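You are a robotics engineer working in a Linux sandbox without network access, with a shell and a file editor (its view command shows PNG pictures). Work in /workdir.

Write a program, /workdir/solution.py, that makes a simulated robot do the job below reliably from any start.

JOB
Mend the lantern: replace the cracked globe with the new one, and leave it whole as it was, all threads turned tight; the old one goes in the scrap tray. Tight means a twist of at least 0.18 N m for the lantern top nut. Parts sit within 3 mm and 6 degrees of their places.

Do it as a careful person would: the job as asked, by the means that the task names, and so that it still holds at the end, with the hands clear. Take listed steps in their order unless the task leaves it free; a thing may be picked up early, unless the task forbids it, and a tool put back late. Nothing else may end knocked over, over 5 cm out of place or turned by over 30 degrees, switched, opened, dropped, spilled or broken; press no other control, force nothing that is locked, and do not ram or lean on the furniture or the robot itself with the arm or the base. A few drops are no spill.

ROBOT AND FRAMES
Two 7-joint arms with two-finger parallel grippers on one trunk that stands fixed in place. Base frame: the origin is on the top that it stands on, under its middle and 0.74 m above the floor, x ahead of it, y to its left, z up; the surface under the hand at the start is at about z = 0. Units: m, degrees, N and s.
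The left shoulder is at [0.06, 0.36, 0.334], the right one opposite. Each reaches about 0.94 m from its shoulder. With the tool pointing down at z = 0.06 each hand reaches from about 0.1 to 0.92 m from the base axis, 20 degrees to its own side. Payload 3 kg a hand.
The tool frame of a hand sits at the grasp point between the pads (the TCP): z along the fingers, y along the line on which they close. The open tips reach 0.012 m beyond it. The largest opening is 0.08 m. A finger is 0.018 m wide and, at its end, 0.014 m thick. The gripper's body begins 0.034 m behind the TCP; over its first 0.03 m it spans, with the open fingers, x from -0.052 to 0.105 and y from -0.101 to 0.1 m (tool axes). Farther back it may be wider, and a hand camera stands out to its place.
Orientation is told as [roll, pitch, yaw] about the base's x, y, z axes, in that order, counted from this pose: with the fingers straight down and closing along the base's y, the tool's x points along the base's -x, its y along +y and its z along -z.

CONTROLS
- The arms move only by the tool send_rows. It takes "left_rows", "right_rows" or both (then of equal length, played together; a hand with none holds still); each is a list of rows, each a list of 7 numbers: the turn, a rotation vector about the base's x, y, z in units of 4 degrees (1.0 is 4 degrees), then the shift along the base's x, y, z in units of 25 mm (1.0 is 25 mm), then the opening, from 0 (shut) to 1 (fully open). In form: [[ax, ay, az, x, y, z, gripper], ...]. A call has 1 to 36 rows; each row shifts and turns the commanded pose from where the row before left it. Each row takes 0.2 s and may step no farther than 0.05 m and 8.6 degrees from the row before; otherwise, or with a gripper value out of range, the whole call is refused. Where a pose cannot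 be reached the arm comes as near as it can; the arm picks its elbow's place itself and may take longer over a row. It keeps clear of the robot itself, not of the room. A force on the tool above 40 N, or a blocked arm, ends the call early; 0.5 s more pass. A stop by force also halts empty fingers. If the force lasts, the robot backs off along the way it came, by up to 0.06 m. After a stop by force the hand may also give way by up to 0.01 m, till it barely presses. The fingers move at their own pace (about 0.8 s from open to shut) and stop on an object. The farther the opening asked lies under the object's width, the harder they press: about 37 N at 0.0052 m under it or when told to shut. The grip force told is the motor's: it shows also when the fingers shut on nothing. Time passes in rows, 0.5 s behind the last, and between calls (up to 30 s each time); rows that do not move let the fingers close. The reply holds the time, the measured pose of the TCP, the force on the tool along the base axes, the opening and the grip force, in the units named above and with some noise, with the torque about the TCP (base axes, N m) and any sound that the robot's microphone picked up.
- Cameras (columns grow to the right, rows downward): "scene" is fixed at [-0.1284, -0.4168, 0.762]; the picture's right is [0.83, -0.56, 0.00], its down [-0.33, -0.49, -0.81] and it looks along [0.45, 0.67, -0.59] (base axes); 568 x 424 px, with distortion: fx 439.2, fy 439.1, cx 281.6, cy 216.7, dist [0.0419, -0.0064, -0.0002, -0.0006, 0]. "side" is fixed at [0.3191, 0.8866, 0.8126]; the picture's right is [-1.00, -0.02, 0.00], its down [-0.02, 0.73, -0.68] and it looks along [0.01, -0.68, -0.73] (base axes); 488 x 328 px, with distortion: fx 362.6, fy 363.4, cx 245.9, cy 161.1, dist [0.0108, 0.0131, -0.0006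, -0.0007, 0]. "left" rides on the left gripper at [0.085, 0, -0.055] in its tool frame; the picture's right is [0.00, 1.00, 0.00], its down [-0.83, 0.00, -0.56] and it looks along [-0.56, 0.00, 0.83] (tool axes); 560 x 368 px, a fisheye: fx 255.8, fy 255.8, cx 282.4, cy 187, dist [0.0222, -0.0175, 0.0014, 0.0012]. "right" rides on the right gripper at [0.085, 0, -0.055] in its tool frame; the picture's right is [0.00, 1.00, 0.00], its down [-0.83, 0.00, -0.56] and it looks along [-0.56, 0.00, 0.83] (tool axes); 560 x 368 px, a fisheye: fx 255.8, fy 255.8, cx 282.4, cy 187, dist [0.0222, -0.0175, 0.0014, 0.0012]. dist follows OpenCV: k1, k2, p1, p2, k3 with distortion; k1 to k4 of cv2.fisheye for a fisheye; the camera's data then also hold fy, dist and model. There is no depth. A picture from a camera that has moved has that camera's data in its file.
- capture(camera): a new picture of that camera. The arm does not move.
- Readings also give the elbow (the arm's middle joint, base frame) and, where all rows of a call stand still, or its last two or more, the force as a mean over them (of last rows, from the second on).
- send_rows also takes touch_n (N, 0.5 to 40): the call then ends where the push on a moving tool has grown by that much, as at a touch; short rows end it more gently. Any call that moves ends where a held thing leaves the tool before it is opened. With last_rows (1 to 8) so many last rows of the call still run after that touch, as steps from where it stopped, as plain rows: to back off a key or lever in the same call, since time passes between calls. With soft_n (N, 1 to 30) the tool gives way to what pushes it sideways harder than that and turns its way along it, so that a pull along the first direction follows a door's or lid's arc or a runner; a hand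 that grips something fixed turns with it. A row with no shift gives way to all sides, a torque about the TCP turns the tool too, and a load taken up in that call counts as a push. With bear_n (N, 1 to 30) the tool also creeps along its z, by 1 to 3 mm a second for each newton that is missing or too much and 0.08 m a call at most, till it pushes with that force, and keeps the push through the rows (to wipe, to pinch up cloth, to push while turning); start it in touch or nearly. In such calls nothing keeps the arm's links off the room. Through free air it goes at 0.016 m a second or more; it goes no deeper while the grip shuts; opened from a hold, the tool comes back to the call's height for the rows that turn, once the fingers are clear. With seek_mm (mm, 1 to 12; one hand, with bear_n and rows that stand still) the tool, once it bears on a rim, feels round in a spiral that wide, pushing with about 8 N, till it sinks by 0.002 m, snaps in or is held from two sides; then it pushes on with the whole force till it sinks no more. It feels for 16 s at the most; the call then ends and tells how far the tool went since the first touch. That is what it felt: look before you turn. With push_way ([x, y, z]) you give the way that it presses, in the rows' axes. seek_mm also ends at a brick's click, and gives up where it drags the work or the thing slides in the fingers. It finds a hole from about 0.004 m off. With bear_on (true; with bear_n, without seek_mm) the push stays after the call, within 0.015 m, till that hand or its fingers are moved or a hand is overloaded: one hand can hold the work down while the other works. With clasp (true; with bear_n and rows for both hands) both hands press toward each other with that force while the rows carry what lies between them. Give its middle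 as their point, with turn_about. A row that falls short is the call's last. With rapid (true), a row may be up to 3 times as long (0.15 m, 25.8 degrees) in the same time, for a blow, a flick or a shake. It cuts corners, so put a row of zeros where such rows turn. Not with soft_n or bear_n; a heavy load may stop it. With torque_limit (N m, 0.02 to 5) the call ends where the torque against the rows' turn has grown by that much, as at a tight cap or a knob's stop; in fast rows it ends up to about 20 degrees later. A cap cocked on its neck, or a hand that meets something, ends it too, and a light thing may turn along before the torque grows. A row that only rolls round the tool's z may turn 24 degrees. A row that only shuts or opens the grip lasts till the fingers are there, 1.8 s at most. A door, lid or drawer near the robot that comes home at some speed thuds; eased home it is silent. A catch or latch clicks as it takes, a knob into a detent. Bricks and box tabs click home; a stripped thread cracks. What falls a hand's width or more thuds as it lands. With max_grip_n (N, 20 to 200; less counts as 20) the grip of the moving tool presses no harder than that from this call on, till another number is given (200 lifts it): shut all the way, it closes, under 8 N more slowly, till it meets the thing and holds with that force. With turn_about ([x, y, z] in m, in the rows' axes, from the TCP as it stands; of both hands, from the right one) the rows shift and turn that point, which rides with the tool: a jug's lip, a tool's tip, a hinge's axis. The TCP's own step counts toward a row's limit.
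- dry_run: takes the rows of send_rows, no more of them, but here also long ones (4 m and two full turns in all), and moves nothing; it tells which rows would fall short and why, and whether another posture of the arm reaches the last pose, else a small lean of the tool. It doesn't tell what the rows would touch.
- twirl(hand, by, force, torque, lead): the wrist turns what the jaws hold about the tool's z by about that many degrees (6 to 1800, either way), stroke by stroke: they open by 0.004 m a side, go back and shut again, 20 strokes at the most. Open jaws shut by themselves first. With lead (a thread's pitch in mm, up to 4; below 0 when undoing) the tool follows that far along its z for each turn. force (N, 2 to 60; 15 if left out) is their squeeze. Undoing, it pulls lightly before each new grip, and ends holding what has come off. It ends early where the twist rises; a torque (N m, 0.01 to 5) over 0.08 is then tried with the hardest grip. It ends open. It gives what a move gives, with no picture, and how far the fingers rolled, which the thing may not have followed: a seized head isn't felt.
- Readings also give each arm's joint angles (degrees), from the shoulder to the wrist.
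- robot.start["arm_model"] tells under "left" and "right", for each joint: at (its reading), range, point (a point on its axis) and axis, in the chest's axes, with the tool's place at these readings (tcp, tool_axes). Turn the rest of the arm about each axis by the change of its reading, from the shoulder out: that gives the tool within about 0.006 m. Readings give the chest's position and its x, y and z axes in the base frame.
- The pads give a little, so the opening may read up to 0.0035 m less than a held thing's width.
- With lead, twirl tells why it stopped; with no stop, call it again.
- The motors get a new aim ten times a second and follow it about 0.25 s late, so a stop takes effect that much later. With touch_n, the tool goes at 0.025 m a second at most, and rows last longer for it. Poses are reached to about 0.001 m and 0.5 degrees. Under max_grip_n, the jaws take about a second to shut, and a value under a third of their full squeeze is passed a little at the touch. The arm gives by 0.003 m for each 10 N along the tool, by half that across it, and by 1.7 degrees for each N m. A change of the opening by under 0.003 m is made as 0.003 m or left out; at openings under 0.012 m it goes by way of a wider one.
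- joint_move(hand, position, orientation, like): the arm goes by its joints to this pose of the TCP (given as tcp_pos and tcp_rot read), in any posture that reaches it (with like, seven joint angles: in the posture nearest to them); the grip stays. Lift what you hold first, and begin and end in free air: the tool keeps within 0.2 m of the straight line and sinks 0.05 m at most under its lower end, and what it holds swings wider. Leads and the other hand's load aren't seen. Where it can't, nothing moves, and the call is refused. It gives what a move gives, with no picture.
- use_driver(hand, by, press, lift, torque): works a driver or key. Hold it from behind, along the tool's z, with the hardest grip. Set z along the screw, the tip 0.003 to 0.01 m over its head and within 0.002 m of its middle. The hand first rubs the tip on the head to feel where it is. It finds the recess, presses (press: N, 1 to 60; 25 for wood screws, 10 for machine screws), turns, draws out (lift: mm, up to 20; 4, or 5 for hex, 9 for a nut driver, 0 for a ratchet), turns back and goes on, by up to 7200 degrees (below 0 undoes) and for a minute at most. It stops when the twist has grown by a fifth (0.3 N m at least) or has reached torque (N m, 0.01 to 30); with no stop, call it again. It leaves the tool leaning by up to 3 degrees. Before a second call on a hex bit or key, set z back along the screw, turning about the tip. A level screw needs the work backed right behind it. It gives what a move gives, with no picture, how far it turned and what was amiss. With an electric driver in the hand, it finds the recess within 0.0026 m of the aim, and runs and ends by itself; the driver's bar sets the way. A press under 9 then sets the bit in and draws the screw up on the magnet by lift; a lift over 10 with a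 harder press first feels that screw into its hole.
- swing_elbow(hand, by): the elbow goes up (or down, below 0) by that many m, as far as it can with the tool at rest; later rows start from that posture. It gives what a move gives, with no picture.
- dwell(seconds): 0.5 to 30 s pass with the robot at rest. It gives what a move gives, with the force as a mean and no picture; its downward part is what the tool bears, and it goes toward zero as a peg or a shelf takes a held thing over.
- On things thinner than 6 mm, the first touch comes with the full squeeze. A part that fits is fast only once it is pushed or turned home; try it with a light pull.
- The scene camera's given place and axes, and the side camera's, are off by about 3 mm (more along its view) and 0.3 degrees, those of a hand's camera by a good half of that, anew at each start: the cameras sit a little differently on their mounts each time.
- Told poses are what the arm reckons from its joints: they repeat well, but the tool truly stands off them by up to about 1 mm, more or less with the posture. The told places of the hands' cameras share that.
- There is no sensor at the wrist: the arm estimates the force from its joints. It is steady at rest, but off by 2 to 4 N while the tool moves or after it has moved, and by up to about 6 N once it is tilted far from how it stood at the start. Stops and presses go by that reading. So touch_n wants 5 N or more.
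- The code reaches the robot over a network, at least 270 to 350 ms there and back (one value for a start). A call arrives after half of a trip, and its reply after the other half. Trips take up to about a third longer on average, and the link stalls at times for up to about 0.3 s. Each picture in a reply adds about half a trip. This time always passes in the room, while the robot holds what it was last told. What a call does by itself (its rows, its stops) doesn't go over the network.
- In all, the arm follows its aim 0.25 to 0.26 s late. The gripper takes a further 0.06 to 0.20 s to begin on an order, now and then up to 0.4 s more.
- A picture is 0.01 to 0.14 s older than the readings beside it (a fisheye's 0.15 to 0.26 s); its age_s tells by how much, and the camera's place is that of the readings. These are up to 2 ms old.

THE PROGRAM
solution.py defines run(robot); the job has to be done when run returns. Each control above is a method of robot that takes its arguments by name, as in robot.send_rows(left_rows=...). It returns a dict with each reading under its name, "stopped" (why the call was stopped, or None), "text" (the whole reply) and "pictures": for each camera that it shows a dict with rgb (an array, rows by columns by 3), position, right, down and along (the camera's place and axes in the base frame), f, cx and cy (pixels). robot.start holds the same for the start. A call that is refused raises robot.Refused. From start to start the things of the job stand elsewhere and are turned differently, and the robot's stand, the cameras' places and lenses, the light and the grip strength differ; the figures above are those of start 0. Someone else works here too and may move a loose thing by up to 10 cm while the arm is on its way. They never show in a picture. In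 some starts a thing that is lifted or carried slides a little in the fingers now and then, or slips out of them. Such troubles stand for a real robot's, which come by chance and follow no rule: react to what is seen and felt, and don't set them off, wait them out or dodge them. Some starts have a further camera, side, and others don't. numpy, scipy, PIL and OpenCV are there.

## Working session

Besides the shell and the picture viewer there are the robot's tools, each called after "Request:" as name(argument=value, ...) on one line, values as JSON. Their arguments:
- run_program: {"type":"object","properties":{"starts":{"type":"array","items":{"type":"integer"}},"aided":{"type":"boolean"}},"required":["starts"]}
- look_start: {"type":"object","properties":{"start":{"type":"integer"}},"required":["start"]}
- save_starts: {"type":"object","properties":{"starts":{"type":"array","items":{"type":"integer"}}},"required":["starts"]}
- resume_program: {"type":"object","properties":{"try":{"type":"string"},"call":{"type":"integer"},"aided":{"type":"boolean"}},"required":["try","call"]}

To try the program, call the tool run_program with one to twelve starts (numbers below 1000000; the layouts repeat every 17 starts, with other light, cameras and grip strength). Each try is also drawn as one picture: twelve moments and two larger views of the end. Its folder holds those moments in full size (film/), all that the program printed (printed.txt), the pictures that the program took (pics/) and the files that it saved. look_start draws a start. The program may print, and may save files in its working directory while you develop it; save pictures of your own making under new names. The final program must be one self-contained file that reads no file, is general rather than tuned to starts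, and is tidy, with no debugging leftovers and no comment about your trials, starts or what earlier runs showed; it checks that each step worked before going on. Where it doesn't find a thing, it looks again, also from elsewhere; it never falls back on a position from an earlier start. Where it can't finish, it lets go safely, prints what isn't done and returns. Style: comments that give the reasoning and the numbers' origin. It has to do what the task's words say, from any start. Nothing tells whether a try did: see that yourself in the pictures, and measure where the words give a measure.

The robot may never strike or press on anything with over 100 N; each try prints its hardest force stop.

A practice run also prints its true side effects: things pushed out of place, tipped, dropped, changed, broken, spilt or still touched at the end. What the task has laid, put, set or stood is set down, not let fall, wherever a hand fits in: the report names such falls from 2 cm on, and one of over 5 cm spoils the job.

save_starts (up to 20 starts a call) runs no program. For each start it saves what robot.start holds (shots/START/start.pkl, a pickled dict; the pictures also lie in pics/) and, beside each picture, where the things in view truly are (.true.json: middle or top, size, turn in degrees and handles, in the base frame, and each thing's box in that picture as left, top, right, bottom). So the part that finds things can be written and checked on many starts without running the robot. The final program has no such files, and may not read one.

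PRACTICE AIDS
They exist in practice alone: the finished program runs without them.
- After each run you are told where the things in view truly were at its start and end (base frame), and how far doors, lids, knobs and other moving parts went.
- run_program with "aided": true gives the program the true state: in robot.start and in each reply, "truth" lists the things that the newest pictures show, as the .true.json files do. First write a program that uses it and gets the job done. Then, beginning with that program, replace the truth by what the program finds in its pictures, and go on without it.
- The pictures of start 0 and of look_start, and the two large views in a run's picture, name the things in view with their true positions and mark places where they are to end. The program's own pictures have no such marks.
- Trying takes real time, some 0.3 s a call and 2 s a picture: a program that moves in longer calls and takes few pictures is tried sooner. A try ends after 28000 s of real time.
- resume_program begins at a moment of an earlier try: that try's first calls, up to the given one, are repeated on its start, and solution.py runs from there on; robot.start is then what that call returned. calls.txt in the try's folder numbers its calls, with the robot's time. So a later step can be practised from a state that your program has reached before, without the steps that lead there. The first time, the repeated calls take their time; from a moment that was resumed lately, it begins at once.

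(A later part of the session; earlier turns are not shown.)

```bash
cd /workdir && cat src/f_sight.py src/g_hands.py
```

```text
RESTING = [0.01, 0.01, 0.6 * MM, 0, 0, 0]   # a fit's slack for a thing on its support; z for the arm's own error
ROLLING = [0.01, 0.01, 0.6 * MM, 0, 0, 0.25]   # for a tube on its side, which may also point anywhere
ON_ROD = [0.3 * MM, 0.3 * MM, 4 * MM, 0, 0, 0]   # for a part whose hole runs up and down the rod
AROUND = [0 * UP] + [5 * MM * level(heading) for heading in (0, 90, 180, 270)]

# What each thing looks like from above, as (cue, height, inner and outer radius, weight).
LOOKS = {
    "base": [("teal", 0.04, 0.04, 0.055, 1.0), ("teal", 0.03, 0.07, 0.08, -0.5)],
    "nut": [("yellow", 0.012, 0, 0.011, 1.0), ("yellow", 0.012, 0.025, 0.035, -1.0)],
    "hood": [("teal", 0.006, 0.008, 0.04, 1.0), ("teal", 0.006, 0.05, 0.06, -1.0)],
    "ring": [("grey", 0.021, 0.005, 0.02, 1.0), ("grey", 0.012, 0.04, 0.05, -1.0)],
    "old globe": [("soot", 0.035, 0, 0.026, 1.0), ("soot", 0.035, 0.06, 0.07, -1.0)],
    "new globe": [("line", 0.07, 0.0255, 0.028, 1.0), ("line", 0.07, 0, 0.021, -0.7),
                  ("line", 0.07, 0.033, 0.04, -0.5)],
    "lying globe": [("glass", 0.028, 0, 0.026, 1.0), ("glass", 0.028, 0.05, 0.06, -1.0)],
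}
# Where to look from, as (bearing, distance): the first four cover the middle of the table.
STATIONS = [(30, 0.51), (50, 0.4), (62, 0.6), (47, 0.67), (0, 0.4), (0, 0.65), (28, 0.76), (-30, 0.45), (80, 0.42)]
# Close looks at the lantern, as (height, twist, slant); the first, high one shows what stands round it.
ROUND_LANTERN = [(0.29, 0, 0), (0.245, -115, 0), (0.25, -45, 35), (0.24, -25, 0), (0.24, 65, 0), (0.24, 135, 0),
                 (0.25, 95, 30)]


class Lookout(Bench):
    """Finding things, and keeping track of them."""

    def __init__(self, robot):
        super().__init__(robot)
        self.overview = []   # the first pictures of the whole table

    def look(self):
        view = self.arm.look()
        self.room.carve(view)
        return view

    def in_the_way(self, *but):
        return self.bodies(*but) + ([self.load] if self.held else [])

    @property
    def lantern(self):
        return self.things["base"].foot

    def lantern_parts(self):
        """What a fit of the lantern goes by: not the nut, whose height varies, nor a globe, which has play."""
        return ["base"] + [name for name in self.stack if name in ("ring", "hood")]

    def shift_lantern(self, foot):
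        shift = foot - self.lantern
        for name in ["base", *self.stack]:
            self.things[name] = self.things[name].shifted(shift)

    def seat_of(self, name):
        return self.lantern + PARTS[name].seat * UP

    def seated(self, name):
        return resting(name, self.seat_of(name))

    def in_tray(self, place):
        """Whether a place is over the tray's floor, however the tray is turned."""
        return "tray" in self.things and np.linalg.norm((place - self.things["tray"].foot)[:2]) < 0.06

    def survey(self):
        """Look the table over with both hands' cameras, and find the lantern and the tray."""
        for picture in self.robot.start["pictures"].values():
            if picture.get("model") != "fisheye":
                self.room.carve(View(picture))
        self.go(*self.station(-15, 0.42, 0.42))
        views = [self.look()]
        self.change_arms()
        self.stack = ["old globe", *MENDED[1:]]
        self.things["base"] = Body(BASE, 0 * UP)
        self.things.update({name: self.seated(name) for name in self.stack})
        self.find("base", views)
        self.find("tray", views)
        self.overview = views

    def tour(self, poses):
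        """Pictures from those of these poses that the hand can get to."""
        for pose in poses:
            if self.rate(pose, 0, self.arm.opening) > 0 and self.go(*pose):
                yield self.look()

    def look_round(self, place):
        """Pictures from three sides over a place, from just above the tallest thing."""
        over = np.r_[place[:2], Room.TALLEST + 0.025]
        middle = self.arm.bearing(over) + self.arm.mid_twist
        return self.tour([(over, tool_axes(middle + twist)) for twist in (0, 110, -110)])

    def find(self, name, views):
        """Find a thing anywhere, in the last five of these pictures; station after station adds one."""
        stations = self.tour([self.station(*station) for station in STATIONS])
        while len(views) < 5 or not self.spot(name, views[-5:], Plan(), afar=True):
            views.append(next(stations, None))
            if views[-1] is None:
                raise Hopeless(f"the {name} is nowhere to be seen")
        self.room.forget(self.things[name].middle, self.things[name].shape.radius + 0.02)

    def search(self):
        """Find the missing thing: near where it last was, or else anywhere on the table."""
        last = self.things[self.missing].middle
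        views = list(self.look_round(last))
        if not (views and self.spot(self.missing, views, Plan(last, 0.2))):
            self.find(self.missing, [])
        self.missing = None

    def guesses(self, name, views, plan):
        """Where and how a thing may be, by its colours, as (bodies, slack) to fit. Colour places a
        see-through tube only roughly, so its outline is first slid to the likeliest place."""
        def places(look):
            return [place + TRAY_FLOOR * self.in_tray(place) * UP
                    for _, place in plan.peaks(plan.score(views, LOOKS[look]), 0.3)]

        def slid(bodies):
            return sorted((scan(views, body, self.in_the_way(name)) for body in bodies), key=lambda one: -one[0])

        if name == "base":
            parts = [self.things[part] for part in self.lantern_parts()]
            return [([body.shifted(place - self.lantern) for body in parts], RESTING) for place in places(name)]
        upright = [resting(name, place) for place in places(name)]
        if name == "old globe":
            upright = [body for _, body in slid(upright)]
        guesses = [([body], RESTING) for body in upright]
        if "globe" in name:
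            lying = [resting(name, place, heading) for heading in range(0, 180, 12)
                     for place in places("lying globe" if name == "new globe" else name)[:3]]
            guesses += [([body], ROLLING) for _, body in slid(lying)[:4]]
        if all(PARTS[part].seat < PARTS[name].seat for part in self.stack if part != name):
            dropped_on = self.seated(name).shifted(THREAD_LENGTH * UP * (name == "nut"))
            guesses.append(([dropped_on], RESTING if "globe" in name else ON_ROD))
        return guesses

    def spot(self, name, views, plan, afar=False):
        """Look for a thing on a part of the table; gives whether it was found. Clutter reaches
        a weight of about 1.5 at most, so what shows only faintly from afar gets a closer look."""
        if name == "tray":
            middle = find_tray(views)
            if middle is not None:
                self.things[name] = Body(TRAY, middle)
            return middle is not None
        others = self.in_the_way(name, *(["base", *self.stack] if name == "base" else []))
        fits = [fit(views, bodies, slack, others=others, reaches=(12, 8, 4, 2.5, 2))
                for bodies, slack in self.guesses(name, views, plan)]
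        found = max(fits, key=lambda one: one.weight, default=None)
        if found and afar and 0.8 < found.weight < 3:
            return self.spot(name, views + list(self.look_round(found.body.middle)), Plan(found.body.middle, 0.1))
        if found is None or found.weight < 2:
            return False
        if name == "base":
            self.shift_lantern(found.body.foot)
        else:
            dropped_on = bool(found.body.middle[2] > 0.08)
            self.things[name] = found.body
            self.stack = [part for part in self.stack if part != name] + [name] * dropped_on
            self.askew = self.askew or dropped_on   # it may have caught on an edge
        return True

    def lose(self, name):
        self.missing = name
        raise Unfinished(f"the {name} is not where it was")

    def sight_lantern(self, view):
        names = self.lantern_parts()
        found = best_fit([view], [self.things[name].shifted(-self.lantern[2] * UP) for name in names], RESTING, AROUND,
                         others=self.in_the_way(*names), reaches=(12, 6, 3, 2))
        if not found.sure():
            self.lose("base")
        self.shift_lantern(found.body.foot)

    def sight(self, name, view, slack=RESTING):
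        """Fit a part anew, near where it should be."""
        body = self.things[name]
        found = best_fit([view], [body], ROLLING if body.lying else slack, AROUND,
                         others=self.in_the_way(name), reaches=(12, 6, 3, 2))
        if not found.sure():
            self.lose(name)
        self.things[name] = found.body
        return found.body

    def calibrate(self):
        """Find how the working hand's camera truly sits. Seen from all sides and at a slant, the
        lantern only stands in one and the same place if the camera's error is allowed for."""
        arm = self.arm
        middle = arm.bearing(self.lantern) + arm.mid_twist
        views = list(self.tour([(self.lantern + height * UP, tool_axes(middle + twist, slant))
                                for height, twist, slant in ROUND_LANTERN]))
        if len(views) < 3:
            raise NoWay("the hand cannot get round the lantern")
        names = self.lantern_parts()
        found = fit(views, [self.things[name] for name in names], RESTING, others=self.in_the_way(*names),
                    reaches=(12, 8, 4, 2.5, 2, 2), mount=arm.mount)
        if not found.sure():
            arm.mount.error = np.zeros(6)
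            self.lose("base")
        arm.mount.known = True
        self.shift_lantern(found.body.foot)
# Where to try next when a part comes down on an edge, in mm forward and sideways from the hand:
# once more as it is, then on a grid as fine as a hole's lead-in (some 1.3 mm). One camera judges
# sideways twice as well as along its view, so the grid is longer that way.
PECKS = [(0, 0), (0, 0), (1.3, 0), (-1.3, 0), (0, 1.3), (0, -1.3), (2.6, 0), (-2.6, 0),
         (1.6, 1.5), (-1.6, -1.5), (1.6, -1.5), (-1.6, 1.5), (3.9, 0), (-3.9, 0), (0, 2.7), (0, -2.7)]
# Where a load may have slid to between the pads, in mm forward and up.
SLIDES = [(0, 0), (0, -4), (4, 0), (-4, 0), (4, -4), (-4, -4)]


class Handler(Lookout):
    """Taking parts up and setting them down."""

    def __init__(self, robot):
        super().__init__(robot)
        self.fumbled = False   # the load must be set down and taken anew
        self.misfit = None     # the name of a part that did not go into its seat

    @property
    def slant(self):
        """The hand's slant at which its load stands upright; a tube held by its ends lies at any."""
        x, y, z = self.in_hand.axis
        return 0.0 if y > 0.7 else np.degrees(np.arctan2(x, -z))

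    @property
    def level_axes(self):
        """Forward, along the jaws' line of closing, and up."""
        across = self.arm.axes[:, 1]
        return np.column_stack([np.cross(across, UP), across, UP])

    def clear_of_rod(self, height):
        """How far something at this height on the lantern must rise to be well over the rod."""
        return max(ROD_TOP + 0.022 - height, 0.03)

    def grips(self, name, slants):
        """Poses for the hand round a standing part, from all sides."""
        place = self.things[name].sole + PARTS[name].grip * UP
        return [(place, tool_axes(heading, slant)) for slant in slants for heading in self.arm.headings(place)]

    def proper_grips(self, name):
        """A lying globe is taken near either end with the hand leaning over that end. A quarter turn
        then stands it up, and at 48 degrees the hand has as much room over the table before as after."""
        body = self.things[name]
        if not body.lying:
            return self.grips(name, [PARTS[name].slant])
        return [(body.middle + (PARTS[name].grip - body.shape.height / 2) * way, tool_axes(heading_of(way), 48))
                for way in (body.axis, -body.axis)]

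    def other_grips(self, name):
        """Grips that need less room. A lying globe is then taken by the rims of its two ends."""
        body = self.things[name]
        if not body.lying:
            return self.grips(name, {-15, 0, 15, 30} - {PARTS[name].slant})
        turns = [tool_axes(heading_of(body.axis) + side, slant) for side in (-90, 90) for slant in (0, 25, 45)]
        return [(body.middle - 26 * MM * axes[:, 2], axes) for axes in turns]

    def width_across(self, name, axes):
        """A part's width between jaws with these axes."""
        body = self.things[name]
        return body.shape.height if abs(body.axis @ axes[:, 1]) > 0.7 else PARTS[name].width

    def look_over(self, name, grips):
        """Open over a part and see where exactly it is; gives the TCP's place for the grip."""
        arm, on_lantern = self.arm, name in self.stack
        arm.asked = min(PARTS[name].width + 0.026, 0.08)
        rise = max(0.05, on_lantern * self.clear_of_rod(grips[0][0][2] - 0.012))
        place, axes = self.hover(grips, rise, arm.asked, ["base", *self.stack] if on_lantern else [name])
        expected, view = self.things[name], self.look()
        if on_lantern:
            self.sight_on_lantern(name, view)
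        else:
            self.sight(name, view)
        body, spin = self.things[name], np.eye(3)
        if body.lying:
            spin = turn(np.radians(heading_of(body.axis) - heading_of(expected.axis)) * UP)
            self.move(axes=spin @ axes)
        return body.middle + spin @ (place - expected.middle)

    def sight_on_lantern(self, name, view):
        """Fit the lantern and its top part; gives how high that stands over its seat. The new
        globe's rim does not show against the pale gallery, but the gallery holds it within 3 mm."""
        self.sight_lantern(view)
        if name != "new globe":
            self.sight(name, view, RESTING if name == "old globe" else ON_ROD)
        return self.things[name].foot[2] - self.seat_of(name)[2]

    def close_on(self, name, place, force=None):
        """Come straight down round a part and close. The pads give, so a right grip reads up to
        3.5 mm under the part's width."""
        self.move(np.r_[place[:2], self.arm.aim[0][2]])
        self.move(place, step=5 * MM, touch_n=8)
        self.arm.grip(0, force or PARTS[name].force)
        if abs(self.arm.opening - self.width_across(name, self.arm.axes) + MM) > 3 * MM:
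            raise Unfinished(f"the fingers missed the {name}")

    def take_up(self, name):
        """Note how the gripped part sits in the hand, and lift it clear."""
        arm, on_lantern = self.arm, name in self.stack
        body = self.things.pop(name).seen_from(*arm.pose)
        self.stack = [part for part in self.stack if part != name]
        self.askew, self.fumbled = self.askew and not on_lantern, False
        # The jaws have centred it and squared it to their line of closing. A tube's top is the end at the palm.
        by_ends = abs(body.axis[1]) > 0.7
        axis = np.eye(3)[1] if by_ends else -np.sign(body.axis[2]) * unit(body.axis * [1, 0, 1])
        self.in_hand = Body(body.shape, body.middle * [1, 0, 1] - body.shape.height / 2 * axis, axis)
        self.held, self.held_width = name, arm.opening
        self.sight_load(self.look(), [2 * MM, MM, MM], SLIDES[:1])
        self.rise(self.clear_of_rod(self.load.foot[2]) if on_lantern else 0.03, step=6 * MM)

    def sight_load(self, view, slack=(3 * MM, MM, 3 * MM), slides=SLIDES):
        """Fit the load anew; it may have slid to any side between the pads."""
        axes = self.level_axes
        found = best_fit([view], [self.load], [*slack, 0, 0, 0], [axes @ [x, 0, z] * MM for x, z in slides],
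                         frame=axes, others=self.bodies(), reaches=(8, 4, 2.5, 2))
        if found.sure():
            self.in_hand = found.body.seen_from(*self.arm.pose)

    def landing(self, foot, axes):
        """Where the TCP is when the load rests on a place."""
        return foot - self.in_hand.carried_to(0 * UP, axes).sole

    def bring(self, foot, rise, ignore=()):
        """Hold the load as it is to rest, `rise` over a place for it, and look at both."""
        landings = [tool_axes(heading, self.slant) for heading in self.arm.headings(foot)]
        self.hover([(self.landing(foot, axes), axes) for axes in landings], rise, self.arm.opening, ignore)
        view = self.look()
        self.sight_load(view)
        return view

    def lower(self, foot):
        """Bring the load over a place and down until it touches; gives how high over the place that was."""
        arm = self.arm
        place = self.landing(foot, arm.aim[1])
        self.move(np.r_[place[:2], arm.aim[0][2]])
        self.check(arm.move(place - 5 * MM * UP, step=2 * MM, touch_n=6), touch=True)
        return self.load.sole[2] - foot[2]

    def let_go(self, height, rise=0.05):
        """Open, leaving the load on a support of this height, and rise from it."""
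        name, body = self.held, self.load
        self.arm.grip(self.held_width + 0.025)
        self.held = None
        self.things[name] = resting(name, np.r_[body.sole[:2], height], heading_of(body.axis) if body.lying else None)
        self.rise(rise)

    def set_down(self, foot):
        """Stand the load on the level place under it. A touch that comes too early is tried again,
        since the force's reading wavers; if it stays, something is in the way."""
        name = self.held
        if not any(self.lower(foot) < 8 * MM for _ in range(3)):
            raise Unfinished(f"the {name} met something on its way down")
        self.let_go(foot[2], 0.05 if self.slant > -20 else 0.12)   # a low camera has to get over the rim to see it
        self.sight(name, self.look())

    def put_aside(self):
        for spot in self.free_spots(self.in_hand.shape.radius, self.lantern):
            try:
                self.bring(spot, 0.03)
            except NoWay:
                continue
            return self.set_down(spot)
        raise NoWay(f"there is no room for the {self.held}")

    def scrap(self):
        """Stand the old globe in the middle of the tray, if the tray's floor still shows all round it."""
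        middle = self.things["tray"].foot + TRAY_FLOOR * UP
        view = self.bring(middle, 0.05, ["tray"])
        floor = middle + 0.04 * np.array([level(heading) for heading in range(0, 360, 10)])
        floor = floor[view.visible(floor, [Body(SOLID_GLOBE, self.load.foot, self.load.axis)])]
        if len(floor) and sample(colours(view)["yellow"], view.project(floor)).mean() < 0.7:
            self.lose("tray")
        self.set_down(middle)

    def seat(self):
        """Put the load on the lantern. It is let go only where it has sunk to its seat's height:
        on an edge it would stand at least 4 mm higher."""
        name = self.held
        loose = THREAD_LENGTH * (name == "nut")
        rise = self.clear_of_rod(self.seat_of(name)[2] + loose)
        self.sight_lantern(self.bring(self.seat_of(name) + loose * UP, rise, ["base", *self.stack]))
        foot = self.seat_of(name) + loose * UP
        for peck in PECKS:
            if abs(self.lower(foot + self.level_axes[:, :2] @ peck * MM)) < 2.2 * MM:
                break
            self.rise(4 * MM)
            self.sight_load(self.look())
        else:
            # If a fresh grip has not helped either, the fault lies with the part underneath.
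            self.askew = self.misfit == name and bool(self.stack)
            self.misfit, self.fumbled = name, True
            raise Unfinished(f"the {name} does not go into its seat")
        self.stack.append(name)
        self.misfit, self.askew = None, True
        self.let_go(foot[2], max(0.05, self.clear_of_rod(self.arm.tcp[2] - 0.012)))
        self.things[name] = self.seated(name).shifted(loose * UP)
        if abs(self.sight_on_lantern(name, self.look()) - loose) > 3 * MM:
            raise Unfinished(f"the {name} sits askew")
        self.things[name], self.askew = self.seated(name).shifted(loose * UP), False
```

```bash
cd /workdir && cat src/h_nut.py src/i_job.py
```

```text
PITCH = MM
TIGHT = 0.18          # N m, as the task asks
PRESS = 20            # N; the lantern is so light that without a press it would turn with the nut
TURNING_GRIP = 18.5 * MM   # the TCP over the nut's foot: the pads may slide 5 mm before they meet the hood


class NutRunner(Handler):
    """Undoing and tightening the nut, in strokes of the wrist that press the lantern onto the table."""

    def __init__(self, robot):
        super().__init__(robot)
        self.tight = False

    def sweep(self):
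        """The ends of the widest range of headings in which the hand is free to turn the nut."""
        place, headings = self.seat_of("nut") + PARTS["nut"].grip * UP, self.arm.headings(self.lantern)
        free = [self.rate((place, tool_axes(heading)), 0.04, 0.04, ["base", *self.stack]) > 0 for heading in headings]
        labels, count = ndimage.label(free)
        widest = max((headings[labels == label] for label in range(1, count + 1)), key=len, default=[])
        if len(widest) < 7:
            raise NoWay("the hand has no room to turn the nut")
        return widest[0], widest[-1]

    def sight_nut(self, heading):
        """Look at the nut from just over it; gives how far it stands over its seat, to about 1 mm."""
        self.arm.asked = 0.042
        if not self.go(self.seat_of("nut") + 0.06 * UP, tool_axes(heading)):
            raise NoWay("the hand cannot get over the nut")
        return self.sight_on_lantern("nut", self.look())

    def grip_nut(self, height, force):
        """Close on the rod's axis, with the TCP so high over the nut's foot."""
        self.close_on("nut", np.r_[self.lantern[:2], self.things["nut"].foot[2] + height], force)

    def release_nut(self):
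        self.check(self.arm.bear(0))
        self.arm.grip(0.042)
        self.rise(0.04)

    def stroke(self, degrees):
        self.check(self.arm.bear(PRESS) or self.arm.bear(PRESS, degrees, PITCH * degrees / 360))

    def ease(self, degrees, force):
        """Turn by a few degrees under the press. Where the nut resists, the pads slip round it and
        so slide down, which takes the press away; then the grip is first taken anew."""
        arm = self.arm
        if arm.tcp[2] < self.things["nut"].foot[2] + TURNING_GRIP - 2.5 * MM:
            self.check(arm.bear(0))
            arm.grip(0.032)
            self.grip_nut(TURNING_GRIP, force)
            self.check(arm.bear(PRESS))
        self.check(arm.bear(PRESS, degrees))

    def break_loose(self):
        """The pads may slip by 30 degrees before they bite, and the thread binds over 30 more."""
        self.grip_nut(TURNING_GRIP, 200)
        self.check(self.arm.bear(PRESS))
        for _ in range(12):
            self.ease(7, 200)
        self.release_nut()

    def nut_is_free(self):
        """Lift the nut a little and see whether the lantern stays behind; if not, set both back."""
        lift, names = 6 * MM, self.lantern_parts()
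        self.rise(lift, step=2 * MM)
        found = best_fit([self.look()], [self.things[name] for name in names], ON_ROD, [0 * UP, lift * UP],
                         others=self.bodies(*names), reaches=(6, 3, 2))
        if found.sure(0.45) and found.body.foot[2] - self.lantern[2] < lift / 2:
            return True
        self.rise(-lift, step=2 * MM)
        self.release_nut()
        return False

    def take_nut_off(self):
        """Undo what is left of the thread and a turn more; after that, half a turn at a
        time. More would be no better: a nut that is turned on and on over the thread's end binds."""
        first, last = self.sweep()
        self.tight = False
        left = THREAD_LENGTH - max(self.sight_nut(first), 0)
        if left > THREAD_LENGTH - 2 * MM:
            self.break_loose()
            self.sight_nut(first)
        for degrees in (360 * (left / PITCH + 1) if left > MM else 0, 180, 180, 180):
            strokes = int(np.ceil(degrees / (last - first)))
            for _ in range(strokes):
                self.grip_nut(TURNING_GRIP, 200)
                self.stroke(degrees / strokes)
                self.release_nut()
                self.sight_nut(first)
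            self.grip_nut(PARTS["nut"].grip, 200)
            if self.nut_is_free():
                self.things["nut"] = Body(NUT, self.arm.tcp - PARTS["nut"].grip * UP)
                return self.take_up("nut")
            self.sight_nut(first)
        raise Unfinished("the nut does not come off")

    def turn_home(self, degrees, twists):
        """Turn the nut on in small steps; gives the twist at which it came to its stop, or None.

        The twist's reading wavers by 0.1 N m, too much to go by alone. But when the nut stops, the
        pads ride up on its corners, which opens the jaws by about 1 mm and takes some 0.4 N m. Should
        the lantern turn along instead, the twist stays high, and a mean of six readings shows it."""
        arm = self.arm
        self.check(arm.bear(PRESS))
        widths = [arm.opening]
        twists.append(arm.reading("moment")[2])
        for _ in range(int(degrees / 7)):
            self.ease(-7, 32)
            widths.append(arm.opening)
            twists.append(arm.reading("moment")[2])
            latest = np.array(twists[-min(len(widths), 6):]) - np.median(twists[:40])
            riding = widths[-1] > min(widths) + 0.7 * MM and latest.max() > TIGHT
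            if riding or latest.sum() / 6 > TIGHT + 0.05:
                return latest.max()
        return None

    def tighten(self):
        """Run the nut down, in long strokes while it is over 2 mm from its seat, until two strokes
        in a row have met its stop. The squeeze is kept to 32 N, so that at the stop the pads slip
        before the lantern does."""
        (first, last), twists, stops = self.sweep(), [], []
        for _ in range(int(12 * 360 / (last - first))):
            height = self.sight_nut(last)
            if len(stops) == 2:
                break
            self.grip_nut(TURNING_GRIP, 32)
            if height > 2 * MM and not stops:
                self.stroke(first - last)
            else:
                twist = self.turn_home(last - first, twists)
                stops = stops + [twist] if twist else []
            self.release_nut()
        self.tight = len(stops) == 2 and height < 2.5 * MM
        if not self.tight:
            self.askew = True
            raise Unfinished("the nut does not run down to its seat")
        print(f"The nut is tight: it stood a twist of {stops[0]:.2f} and then of {stops[1]:.2f} N m.")
class Job(NutRunner):
    """The job as a list of what must be true, of which the first that is not gets seen to.
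    So after a slip, or when a thing was moved, the work goes on from how things then stand."""

    def __init__(self, robot):
        super().__init__(robot)
        self.inspected = False
        self.trouble = None      # what went wrong in the last step
        self.troubles = []       # all that went wrong so far, in words
        self.wrong_arm = False   # the working arm has found no way
        self.changes = 0

    @property
    def scrapped(self):
        return "old globe" in self.things and self.in_tray(self.things["old globe"].middle)

    @property
    def sound(self):
        """Whether all that is on the lantern may stay there."""
        return self.stack == MENDED[:len(self.stack)] and not self.askew

    def next_step(self):
        if self.trouble:
            return self.back_off
        if not self.overview:
            return self.survey
        if self.missing:
            return self.search
        if self.wrong_arm:
            return self.put_aside if self.held else self.change_arms
        if not self.arm.mount.known:
            return self.calibrate
        if "new globe" not in (*self.things, self.held):
            return self.find_new_globe
        if self.held == "old globe":
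            return self.scrap if self.slant > -20 else self.put_aside   # any lower, the camera would meet the rim
        if self.held:
            due = self.sound and self.scrapped and self.held == MENDED[len(self.stack)]
            well_held = abs(self.slant - PARTS[self.held].slant) < 8 and not self.fumbled
            return self.seat if due and well_held else self.put_aside
        if self.stack[-1:] == ["nut"] and not self.sound:
            return self.take_nut_off
        if not (self.sound and self.scrapped and self.stack == MENDED):
            return self.pick
        if not self.tight:
            return self.tighten
        return None if self.inspected else self.inspect

    def find_new_globe(self):
        """Its faint outline takes a calibrated camera; nothing is undone before it is found."""
        self.find("new globe", self.overview)

    def change_arms(self):
        self.changes += 1
        if self.changes > 6:
            raise Hopeless("neither arm finds a way")
        super().change_arms()
        self.wrong_arm = False

    def pick(self):
        """Take the next part: off the lantern, for the tray, or for the lantern. Where there is no
        room for its proper grip, any other will do to bring it into the open."""
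        name = self.stack[-1] if not self.sound else MENDED[len(self.stack)] if self.scrapped else "old globe"
        try:
            place = self.look_over(name, self.proper_grips(name))
        except NoWay:
            if name in self.stack:
                raise
            list(self.look_round(self.things[name].middle))   # shows how much room there truly is
            place = self.look_over(name, self.other_grips(name))
        self.close_on(name, place)
        self.take_up(name)

    def back_off(self):
        """After a mishap: let go of anything that is not the load, and get clear of the rod."""
        arm, trouble, self.trouble = self.arm, self.trouble, None
        self.wrong_arm = self.wrong_arm or isinstance(trouble, NoWay)
        if arm.tcp[2] < 0.3:
            if not self.held:
                arm.bear(0)
                arm.grip(arm.opening + 0.016)
            lowest = min(arm.tcp[2] - 0.012, self.load.sole[2] if self.held else 1.0)
            self.rise(self.clear_of_rod(lowest) if np.linalg.norm((arm.tcp - self.lantern)[:2]) < 0.06 else 0.03)

    def inspect(self):
        """A last look at the old globe in the tray, and at the lantern from clear above."""
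        self.look_over("old globe", self.grips("old globe", [0, 25, 45]))
        over = self.lantern + (ROD_TOP + 0.1) * UP
        self.hover([(over, tool_axes(heading)) for heading in self.arm.headings(over)], 0, self.arm.opening)
        self.sight_lantern(self.look())
        self.inspected = True

    def work(self):
        """A run without a mishap takes 20 steps; a mishap adds up to 6."""
        for _ in range(90):
            step = self.next_step()
            if step is None:
                return
            self.chosen = []
            try:
                step()
            except Unfinished as trouble:
                if self.troubles.count(str(trouble)) == 4:
                    raise Hopeless(f"again and again {trouble}") from trouble
                print(f"Trying again: {trouble}.")
                self.troubles.append(str(trouble))
                self.trouble = trouble
                self.shunned += self.chosen
        raise Hopeless("too much went wrong")

    def give_up(self, reason):
        """Set any load down, on a free place or else straight below, and say what is left to do."""
        for step in (self.back_off, self.put_aside, self.set_down_here):
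            try:
                if self.held or step == self.back_off:
                    step()
            except Unfinished as trouble:
                print(f"While stopping: {trouble}.")
        left = [f"the {name} is not on the lantern" for name in MENDED if name not in self.stack]
        left += ["the old globe is not in the tray"] * (not self.scrapped) + ["the nut is not tight"] * (not self.tight)
        print(f"Not done, as {reason}: {'; '.join(left) or 'the last check is missing'}.")

    def set_down_here(self):
        self.lower(self.load.sole * [1, 1, 0])
        self.let_go(self.load.sole[2], 0.1)


def run(robot):
    job = Job(robot)
    try:
        job.work()
        print("Done: the lantern is whole with the new globe, and the old globe is in the tray.")
    except Hopeless as reason:
        job.give_up(reason)
```

View /workdir/dev/a.png

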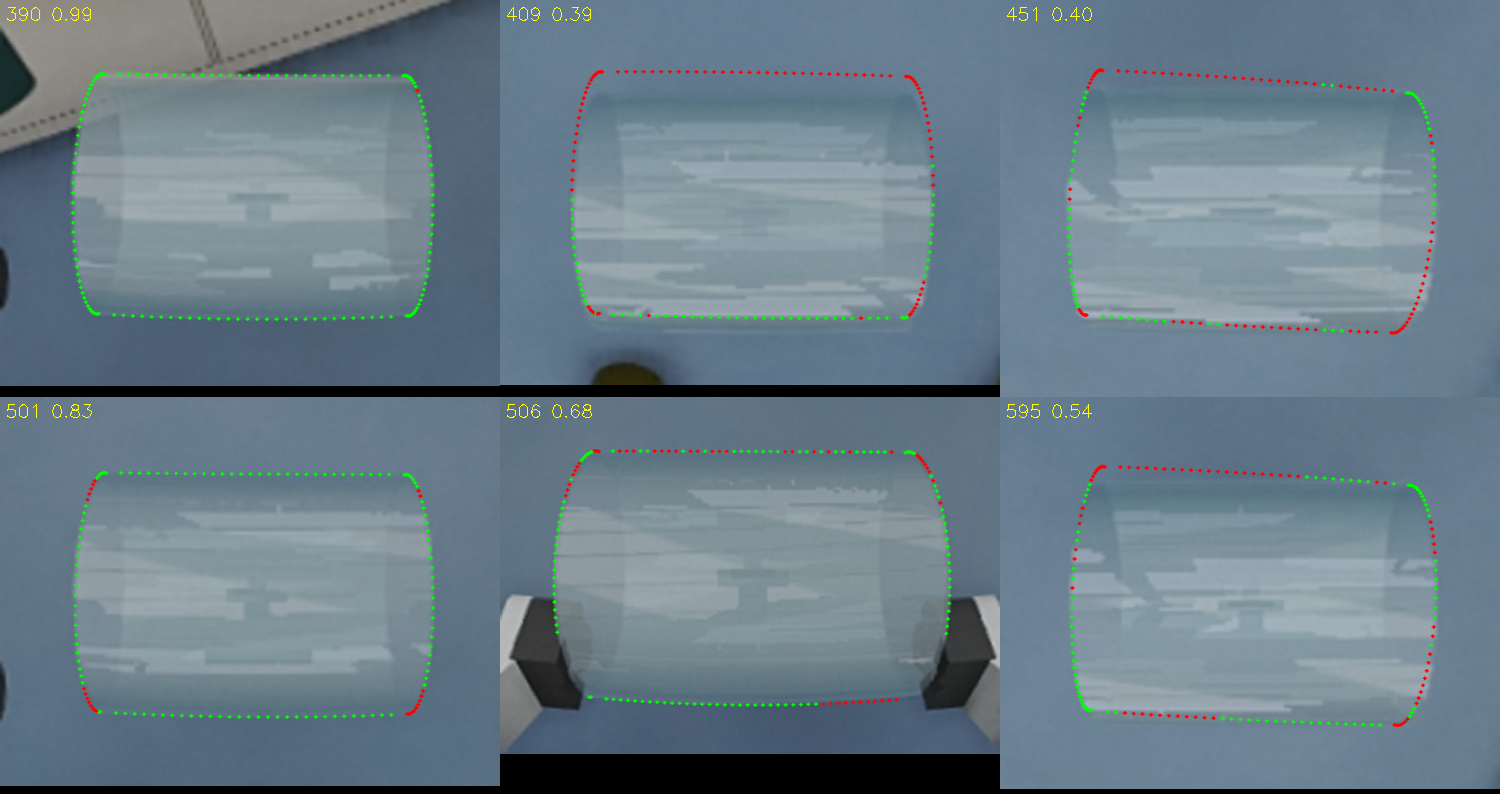

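```bash
cd /workdir && cat dev/t21.py dev/t23.py dev/proxy.py dev/trace.py dev/full.py dev/steps.py dev/short.py; ls runs | tail -40
```

```text
exec(open('/workdir/dev/use.py').read())
import re,ast
def state(run,start,upto):
    j=replay(run,start,upto); n=0
    for l in open(f'/workdir/runs/{run}/log.txt'):
        if l[:1].isdigit(): n=int(l.split()[0])
        if n>upto: break
        if l.startswith('STEP'): last=l
    m=re.match(r"STEP (\S+) (\w+) held (.*?) stack (\[.*?\]) trouble (.*?) (\{.*)",last)
    if m[2]!=j.arm.side: j.arm,j.other=j.other,j.arm
    j.stack=ast.literal_eval(m[4]); j.things={n:Body({'base':BASE,'tray':TRAY}.get(n) or PARTS[n].shape,np.array(f)*MM) for n,f in ast.literal_eval(m[6]).items()}
    j.arm.aim=j.arm.pose
    return j
def why(j,pose,rise,opening,ignore):
    joints=[None]; mg=99
    poses=[(pose[0]+s*rise*UP,pose[1]) for s in (0,0.4,1)]
    for p,a in poses:
        q,r=j.arm.inverse(p,a,joints[-1]); joints.append(q); mg=min(mg,r)
    return '%d/%d'%(mg,1e3*j.clearance(poses,joints[1:],opening,ignore))
if __name__=='__main__':
    j=state('028_start61',61,547); print(np.degrees(j.arm.limits).T, np.degrees(j.other.limits).T)
    for sl in (0,15): print(sl,[why(j,p,0.05,0.058,['hood']) for p in j.grips('hood',[sl])])
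    a=show_room(j)
    j=state('028_start52',52,519)
    for sl in (-25,-15,0,15,30,45,50): print(sl,[why(j,p,0.05,0.07,['ring']) for p in j.grips('ring',[sl])])
    b=show_room(j)
    j=state('028_start56',56,480); c=show_room(j)
    tile([a,b,c],3)
exec(open('/workdir/dev/use.py').read())
import sys
def showfits(run,ns,pick='best'):
    F=pickle.load(open(f'/workdir/runs/{run}/fits.pkl','rb')); ims=[]
    for n in ns:
        fs=[f for f in F if f['views']==[n]]; f=max(fs,key=lambda f:f['share']); m=Mount(); m.error=f['mount']
        d=pickle.load(open(f'/workdir/runs/{run}/v{n:04d}.pkl','rb')); s=d['state']; h=min(('left','right'),key=lambda h:np.linalg.norm(np.array(s[h+'_tcp_pos'])-d['pic']['position']))
        v=ldv(f'/workdir/runs/{run}/v{n:04d}.pkl',m,h); B=[Body(globals()[s],*p) for s,p in zip(f['shapes'],f['poses'])]
        im=overlay(v,B,[Body(globals()[s],a,b) for s,a,b in f['others']],size=500,pad=25); cv2.putText(im,'%d %.2f'%(n,f['share']),(5,20),0,0.6,(0,255,255),1); ims.append(im)
    return ims
if __name__=='__main__':
    tile(showfits(sys.argv[1],[int(x) for x in sys.argv[2:]]),3)
# ---- development only: records calls, pictures and truth ----
import pickle as _pk, time as _time
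class Proxy:
    def __init__(s,r):
        s._r=r; s.start=r.start; s.Refused=r.Refused; s.truth={}; s.n=0; s.last=dict(r.start); s.f=open('log.txt','w'); s.tag=''; s._note(r.start); s.fresh={}
    def _note(s,rep):
        s.last.update({k:v for k,v in rep.items() if k.startswith(('left_','right_')) or k=='t'})
        s.fresh={th['name']:th for th in (rep.get('truth') or []) if 'centre' in th}
        s.truth.update(s.fresh)
    def log(s,*a): print(*a,file=s.f,flush=True)
    def __getattr__(s,name):
        def f(**k):
            s.n+=1
            try: rep=getattr(s._r,name)(**k)
            except Exception as e: s.log(s.n,name,'EXC',repr(e)); raise
            s._note(rep); l=s.last
            h=k.get('hand') or k.get('camera') or ('left' if 'left_rows' in k else 'right')
            opts={a:b for a,b in k.items() if not a.endswith('_rows') and a not in('hand','like','position','orientation')}
            extra=' | '.join(x for x in rep['text'].split('\n') if not x.startswith(('left_','right_','chest','t:')) and 'joints allow' not in x and 'stops so far' not in x)
            if name=='capture':
                _pk.dump(dict(pic=rep['pictures'][h],state={a:b for a,b in l.items() if a not in('pictures','arm_model','truth')},truth=dict(s.truth),fresh=s.fresh),open(f'v{s.n:04d}.pkl','wb'))
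                s.log(s.n,'capture',h,{n.split()[-1] if 'globe' not in n else n[:3]:(*[round(x*1e3) for x in t['centre']],int(t['yaw']),t['tilt']) for n,t in s.fresh.items() if n not in('leaflet','potted parsley')})
            elif name=='dry_run': s.log(s.n,'dry',extra[:200])
            else: s.log(s.n,f"t{l['t']}",name,h[0],len(k.get(h+'_rows',[])),opts or '',l[h+'_tcp_pos'],l[h+'_tcp_rot'],'F',l[h+'_force'],'Mz',l[h+'_moment'][2],'w',l[h+'_grip_width'],l[h+'_grip_force'],'q',[round(x) for x in l[h+'_joint angles']],extra[:260])
            return rep
        return f
np.set_printoptions(precision=2,suppress=True,linewidth=200)
_fit=fit; _R=[None]
def fit(views,bodies,slack,*a,**k):
    f=_fit(views,bodies,slack,*a,**k); nm={id(v):n for n,v in globals().items() if isinstance(v,Shape)}
    if _R[0]: _R[0].log('   fit',[nm.get(id(b.shape)) for b in bodies],'dof',int(np.count_nonzero(slack)),'share %.2f'%f.share,f.count,'at',f.body.foot*1e3,'d',(f.body.foot-bodies[0].foot)*1e3,'tilt',np.degrees(f.body.axis[:2]),'sd',f.spread[:3]*1e3)
    if _R[0]: _F.append(dict(views=[getattr(v,'n',None) for v in views],shapes=[nm.get(id(b.shape)) for b in f.bodies],poses=[(b.foot,b.axis) for b in f.bodies],slack=list(slack),share=f.share,mount=views[0].mount.error.copy(),others=[(nm.get(id(b.shape)),b.foot,b.axis) for b in k.get('others',())]))
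    return f
_F=[]
_look=Arm.look
def _lk(s):
    v=_look(s); v.n=_R[0].n; return v
Arm.look=_lk
import traceback as _tb
def traced(robot,body):
    r=Proxy(robot); _R[0]=r
    try: body(r)
    except Exception as e: r.log(_tb.format_exc()); print('EXC',repr(e)[:300])
    _pk.dump(_F,open('fits.pkl','wb'))
_run=run
_next=Job.next_step
def _ns(s):
    st=_next(s); r=_R[0]
    r.log('STEP',getattr(st,'__name__',None),s.arm.side,'held',s.held,'stack',s.stack,'trouble',repr(s.trouble),{n:np.round(b.foot*1e3,1).tolist() for n,b in s.things.items()})
    return st
Job.next_step=_ns
_lower=Job.lower
def _lw(s,foot):
    h=_lower(s,foot); _R[0].log('LOWER',s.held,'%.1f'%(h*1e3),'in_hand',s.in_hand.foot*1e3); return h
Job.lower=_lw
_sn=Job.sight_nut
def _snn(s,h):
    x=_sn(s,h); T=_R[0].truth
    _R[0].log('NUT %.2f'%(x*1e3),*(['true %.1f'%(T['lantern top nut']['centre'][2]*1e3-193.5),'yaw nut %d hood %d base %d'%(T['lantern top nut']['yaw'],T['lantern hood']['yaw'],T['gas lantern base']['yaw']),T['gas lantern base']['centre'][:2]] if 'lantern top nut' in T and 'gas lantern base' in T else [])); return x
Job.sight_nut=_snn
def run(robot):
    traced(robot,_run)
import sys,re
L=open(f'/workdir/runs/{sys.argv[1]}/log.txt').read().split('\n'); n=0; lo=int(sys.argv[2]) if len(sys.argv)>2 else 0; hi=int(sys.argv[3]) if len(sys.argv)>3 else 10**9
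out=[]
for l in L:
    if l[:1].isdigit(): n=int(l.split()[0])
    if l.startswith('STEP') and lo<=n<=hi:
        m=re.match(r"STEP (\S+) (\w+) held (.*?) stack (\[.*?\]) trouble (.*?) \{",l)
        out.append('%d %s%s%s%s'%(n,m[1],'' if m[2]=='right' else '(L)','' if m[3]=='None' else ':'+m[3],'' if m[5]=='None' else ' <'+m[5][:60]+'>'))
print(' | '.join(out))
import sys,re
L=open(f'/workdir/runs/{sys.argv[1]}/log.txt').read().split('\n'); pat=sys.argv[2] if len(sys.argv)>2 else '.'
lo=int(sys.argv[3]) if len(sys.argv)>3 else 0; hi=int(sys.argv[4]) if len(sys.argv)>4 else 10**9; n=0
import os
keep=os.environ.get('T','base|nut')
for l in L:
    if l[:1].isdigit(): n=int(l.split()[0])
    if not lo<=n<=hi or not re.search(pat,l): continue
    if ' capture ' in l: l=l.split()[0]+'   '+' '.join(re.findall(r"'(?:%s)': \(.*?\)"%keep,l)).replace("'",'')
    l=re.sub(r"; the commanded pose.*| \(right hand\)|send_rows r|'| sd \[.*|tilt \[0\. 0\.\]",'',l)
    if not os.environ.get('Q'): l=re.sub(r" q \[.*?\]",'',l)
    print(re.sub(r'\s+',' ',l)[:200])
019_start14
019_start3
019_start5
020_start0
020_start14
020_start3
020_start5
021_start5
022_start5
023_start34
023_start35
023_start36
023_start38
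023_start39
023_start40
023_start41
023_start42
023_start43
023_start44
023_start45
023_start48
024_start48
025_start34
025_start36
025_start48
026_start12
027_start29
027_start44
028_start46
028_start52
028_start54
028_start55
028_start56
028_start57
028_start58
028_start59
028_start60
028_start61
028_start62
028_start64
```

```bash
cd /workdir && for s in 52 59 61 56 58 60 62; do echo "== $s"; python3 dev/steps.py 028_start$s | cut -c1-1500; done; cat dev/use.py
```

```text
== 52
0 survey(L) | 24 calibrate | 60 find_new_globe | 60 take_nut_off | 257 put_aside:nut | 268 pick | 279 put_aside:hood | 290 pick | 301 put_aside:ring | 312 pick | 325 scrap:old globe | 336 pick | 348 seat:new globe | 361 pick | 372 seat:ring | 376 back_off <Unfinished('the ring slipped out of the fingers')> | 379 search | 394 pick | 400 back_off <Unfinished('the ring is not where it was')> | 403 search | 418 pick | 426 back_off <Unfinished('the hand was stopped: the force on the tool chan> | 429 pick | 434 back_off <Unfinished('the ring is not where it was')> | 437 search | 452 pick | 458 back_off <Unfinished('the ring is not where it was')> | 461 search | 476 pick | 487 seat:new globe | 498 pick | 519 back_off <NoWay('the right hand finds no clear way to [0.48 0.19 0.02]> | 519 change_arms | 527 calibrate(L) | 571 pick(L) | 589 back_off(L) <NoWay('the left hand finds no clear way to [0.48 0.19 0.02]'> | 589 change_arms(L) | 598 pick | 618 back_off <NoWay('the right hand finds no clear way to [0.48 0.19 0.02]> | 618 change_arms | 627 pick(L) | 643 back_off(L) <NoWay('the left hand finds no clear way to [0.48 0.19 0.02]'> | 643 change_arms(L) | 651 pick | 671 back_off <NoWay('the right hand finds no clear way to [0.48 0.19 0.02]> | 671 change_arms | 679 pick(L) | 698 back_off(L) <NoWay('the left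 hand finds no clear way to [0.48 0.19 0.02]'> | 698 change_arms(L)
== 59
0 survey(L) | 26 calibrate | 65 find_new_globe | 65 take_nut_off | 118 back_off <Unfinished('the hand was stopped: the force on the tool pass> | 121 take_nut_off | 296 put_aside:nut | 307 pick | 318 put_aside:hood | 330 pick | 342 put_aside:ring | 354 pick | 368 scrap:old globe | 381 pick | 416 put_aside:new globe | 430 pick | 486 put_aside:new globe | 497 pick | 556 put_aside:new globe | 568 pick | 628 put_aside:new globe | 639 pick | 695 put_aside:new globe | 708 pick | 766 put_aside:new globe | 778 pick | 839 put_aside:new globe | 852 pick | 909 put_aside:new globe | 921 pick | 980 put_aside:new globe | 991 pick | 1048 put_aside:new globe | 1061 pick | 1119 put_aside:new globe | 1132 pick | 1189 put_aside:new globe | 1201 pick | 1258 put_aside:new globe | 1270 pick | 1329 put_aside:new globe | 1342 pick | 1400 put_aside:new globe | 1412 pick | 1471 put_aside:new globe | 1484 pick | 1544 put_aside:new globe | 1555 pick | 1614 put_aside:new globe | 1627 pick | 1686 put_aside:new globe | 1699 pick | 1757 put_aside:new globe | 1770 pick | 1830 put_aside:new globe | 1843 pick | 1903 put_aside:new globe | 1916 pick | 1972 put_aside:new globe | 1984 pick | 2042 put_aside:new globe | 2053 pick | 2111 put_aside:new globe | 2124 pick | 2184 put_aside:new globe | 2196 pick | 2255 put_aside:new globe | 2268 pick | 2328 put_aside:new globe | 2340 pick | 2399 put_aside:new globe | 2411 pick | 2472 put_aside:new globe | 2485 pick | 2542 put_aside:new globe | 2555 pick | 2616 put_aside:ne
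== 61
0 survey(L) | 26 calibrate | 62 find_new_globe | 62 take_nut_off | 264 put_aside:nut | 276 pick | 288 put_aside:hood | 301 pick | 313 put_aside:ring | 324 pick | 337 scrap:old globe | 349 pick | 388 back_off <NoWay('the right hand finds no clear way to [0.24 0.34 0.06]> | 388 change_arms | 397 calibrate(L) | 447 pick(L) | 459 seat(L):new globe | 472 pick(L) | 483 seat(L):ring | 495 pick(L) | 524 put_aside(L):hood | 532 pick(L) | 558 put_aside(L):hood | 568 pick(L) | 594 put_aside(L):hood | 605 pick(L) | 631 put_aside(L):hood | 642 pick(L) | 668 put_aside(L):hood | 678 pick(L) | 704 put_aside(L):hood | 714 pick(L) | 740 put_aside(L):hood | 750 pick(L) | 776 put_aside(L):hood | 786 pick(L) | 812 put_aside(L):hood | 822 pick(L) | 848 put_aside(L):hood | 858 pick(L) | 884 put_aside(L):hood | 894 pick(L) | 920 put_aside(L):hood | 930 pick(L) | 956 put_aside(L):hood | 964 pick(L) | 990 put_aside(L):hood | 998 pick(L) | 1024 put_aside(L):hood | 1033 pick(L) | 1059 put_aside(L):hood | 1067 pick(L) | 1093 put_aside(L):hood | 1103 pick(L) | 1129 put_aside(L):hood | 1137 pick(L) | 1163 put_aside(L):hood | 1171 pick(L) | 1197 put_aside(L):hood | 1207 pick(L) | 1233 put_aside(L):hood | 1241 pick(L) | 1267 put_aside(L):hood | 1278 pick(L) | 1304 put_aside(L):hood | 1314 pick(L) | 1340 put_aside(L):hood | 1348 pick(L) | 1374 put_aside(L):hood | 1384 pick(L) | 1410 put_aside(L):hood | 1420 pick(L) | 1446 put_aside(L):hood | 1456 pick(L) | 1482 put_aside(L):hood | 1492 pick(L) | 1518 put_asid
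== 56
0 survey(L) | 25 calibrate | 59 find_new_globe | 59 take_nut_off | 255 put_aside:nut | 266 pick | 277 put_aside:hood | 288 pick | 299 put_aside:ring | 310 pick | 321 scrap:old globe | 321 back_off:old globe <NoWay('the right hand finds no clear way to [0.38 0.3  0.06]> | 322 put_aside:old globe | 333 change_arms | 339 calibrate(L) | 375 pick(L) | 375 back_off(L) <NoWay('the left hand finds no clear way to [ 0.58 -0.29  0.0> | 378 change_arms(L) | 384 pick | 395 scrap:old globe | 395 back_off:old globe <NoWay('the right hand finds no clear way to [0.38 0.3  0.06]> | 396 put_aside:old globe | 408 change_arms | 414 pick(L) | 448 back_off(L) <NoWay('the left hand finds no clear way to [ 0.65 -0.19  0.0> | 448 change_arms(L) | 457 pick | 468 scrap:old globe | 468 back_off:old globe <NoWay('the right hand finds no clear way to [0.38 0.3  0.06]> | 469 put_aside:old globe | 482 change_arms | 488 pick(L) | 507 scrap(L):old globe | 522 pick(L) | 534 seat(L):new globe | 546 pick(L) | 557 seat(L):ring | 569 pick(L) | 580 seat(L):hood | 595 pick(L) | 606 seat(L):nut | 617 tighten(L) | 1270 inspect(L) | 1283 None(L)
== 58
0 survey(L) | 25 calibrate | 61 find_new_globe | 79 take_nut_off | 249 put_aside:nut | 260 pick | 271 put_aside:hood | 283 pick | 295 put_aside:ring | 306 pick | 321 scrap:old globe | 332 pick | 339 back_off <Unfinished('the new globe is not where it was')> | 342 search | 360 pick | 373 seat:new globe | 385 pick | 398 seat:ring | 410 pick | 421 seat:hood | 423 back_off <Unfinished('the hood slipped out of the fingers')> | 426 search | 441 pick | 452 seat:hood | 463 pick | 474 seat:nut | 485 tighten | 731 inspect | 746 None
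== 60
0 survey(L) | 26 calibrate | 65 find_new_globe | 65 take_nut_off | 302 put_aside:nut | 314 pick | 326 put_aside:hood | 338 pick | 350 put_aside:ring | 361 pick | 374 scrap:old globe | 385 pick | 411 put_aside:new globe | 423 pick | 433 seat:new globe | 446 pick | 457 seat:ring | 469 pick | 475 back_off <Unfinished('the hood is not where it was')> | 478 search | 493 pick | 504 seat:hood | 515 pick | 526 seat:nut | 537 tighten | 782 inspect | 796 None
== 62
0 survey(L) | 26 calibrate | 66 find_new_globe | 81 take_nut_off | 290 put_aside:nut | 301 pick | 312 put_aside:hood | 324 pick | 336 put_aside:ring | 347 pick | 361 scrap:old globe | 372 pick | 384 seat:new globe | 397 pick | 403 back_off <Unfinished('the ring is not where it was')> | 406 search | 421 pick | 432 seat:ring | 444 pick | 456 seat:hood | 468 pick | 479 seat:nut | 490 tighten | 784 inspect | 796 None
import glob,pickle,os
_src=''.join(open(f).read()+'\n\n' for f in sorted(glob.glob('/workdir/src/[a-y]_*.py')))
exec(compile(_src,'src','exec'),globals())
np.set_printoptions(precision=2,suppress=True,linewidth=200)
def rpy2R(rpy): return Rotation.from_euler('xyz',rpy,degrees=True).as_matrix()@FINGERS_DOWN
def ldv(f,mount=None,h='right'):
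    d=pickle.load(open(f,'rb')); s=d['state']
    hand=(np.array(s[h+'_tcp_pos']),rpy2R(s[h+'_tcp_rot']),s[h+'_grip_width']) if h+'_tcp_pos' in s else None
    v=View(d['pic'],mount,hand); v.truth=d['truth']; return v
def overlay(v,bodies,others=(),sc=3,pad=12,reach=2,size=None):
    px=[];fo=[]
    for b in bodies:
        p,w,k=outline_points(v,b,[*bodies,*others])
        if len(p): px.append(v.project(p)); f,a,c=find_edges(v,p,w,k,reach); fo.append((np.linalg.norm(f-px[-1],axis=1)<0.8)&(c>6))
    if not px: return cv2.resize(v.rgb[:,:,::-1].astype(np.uint8),(size or 400,size or 400))
    px=np.concatenate(px); ok=np.concatenate(fo); lo=np.maximum(px.min(0)-pad,0).astype(int); hi=(px.max(0)+pad).astype(int)
    im=v.rgb[lo[1]:hi[1],lo[0]:hi[0],::-1].astype(np.uint8)
    if size: sc=size/max(im.shape[:2])
    im=cv2.resize(im,None,fx=sc,fy=sc,interpolation=cv2.INTER_CUBIC)
    for p,o in zip(px,ok): cv2.circle(im,tuple(np.round(((p-lo+0.5)*sc-0.5)*16).astype(int)),20,(0,255,0) if o else (0,0,255),-1,cv2.LINE_AA,4)
    return im
def tile(ims,cols,out='/workdir/dev/a.png'):
    H=max(i.shape[0] for i in ims); W=max(i.shape[1] for i in ims)
    ims=[cv2.copyMakeBorder(i,0,H-i.shape[0],0,W-i.shape[1],0) for i in ims]
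    while len(ims)%cols: ims.append(ims[0]*0)
    cv2.imwrite(out,np.vstack([np.hstack(ims[i:i+cols]) for i in range(0,len(ims),cols)]))
class FakeRobot:
    def __init__(s,start): s.start=start
def replay(run,start,upto=10**9,side='right'):
    """A Job with the room carved from a run's pictures."""
    st=pickle.load(open(f'/workdir/shots/{start%17}/start.pkl','rb')); j=Job(FakeRobot(st))
    for p in st['pictures'].values():
        if p.get('model')!='fisheye': j.room.carve(View(p))
    for f in sorted(glob.glob(f'/workdir/runs/{run}/v*.pkl')):
        if int(f[-8:-4])>upto: break
        d=pickle.load(open(f,'rb')); s=d['state']; h=min(('left','right'),key=lambda h:np.linalg.norm(np.array(s[h+'_tcp_pos'])-d['pic']['position']))
        j.room.carve(ldv(f,None,h)); j.arm.readings.update(s)
    j.arm.aim=j.arm.pose
    for n,k,sh in(('base','gas lantern base',BASE),('new globe','new globe',NEW_GLOBE),('tray','scrap tray',TRAY)):
        t=d['truth'][k]; j.things[n]=Body(sh,np.array(t['centre'])*[1,1,0]); j.room.forget(j.things[n].foot,sh.radius+0.025)
    return j
def show_room(j):
    j.room.gap(np.zeros((1,3))); H=((j.room.gaps<0)*j.room.points[...,2]).max(2)
    return cv2.resize(cv2.applyColorMap((H/0.28*255).astype(np.uint8)[::-1,::-1],cv2.COLORMAP_JET),None,fx=5,fy=5,interpolation=0)
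```

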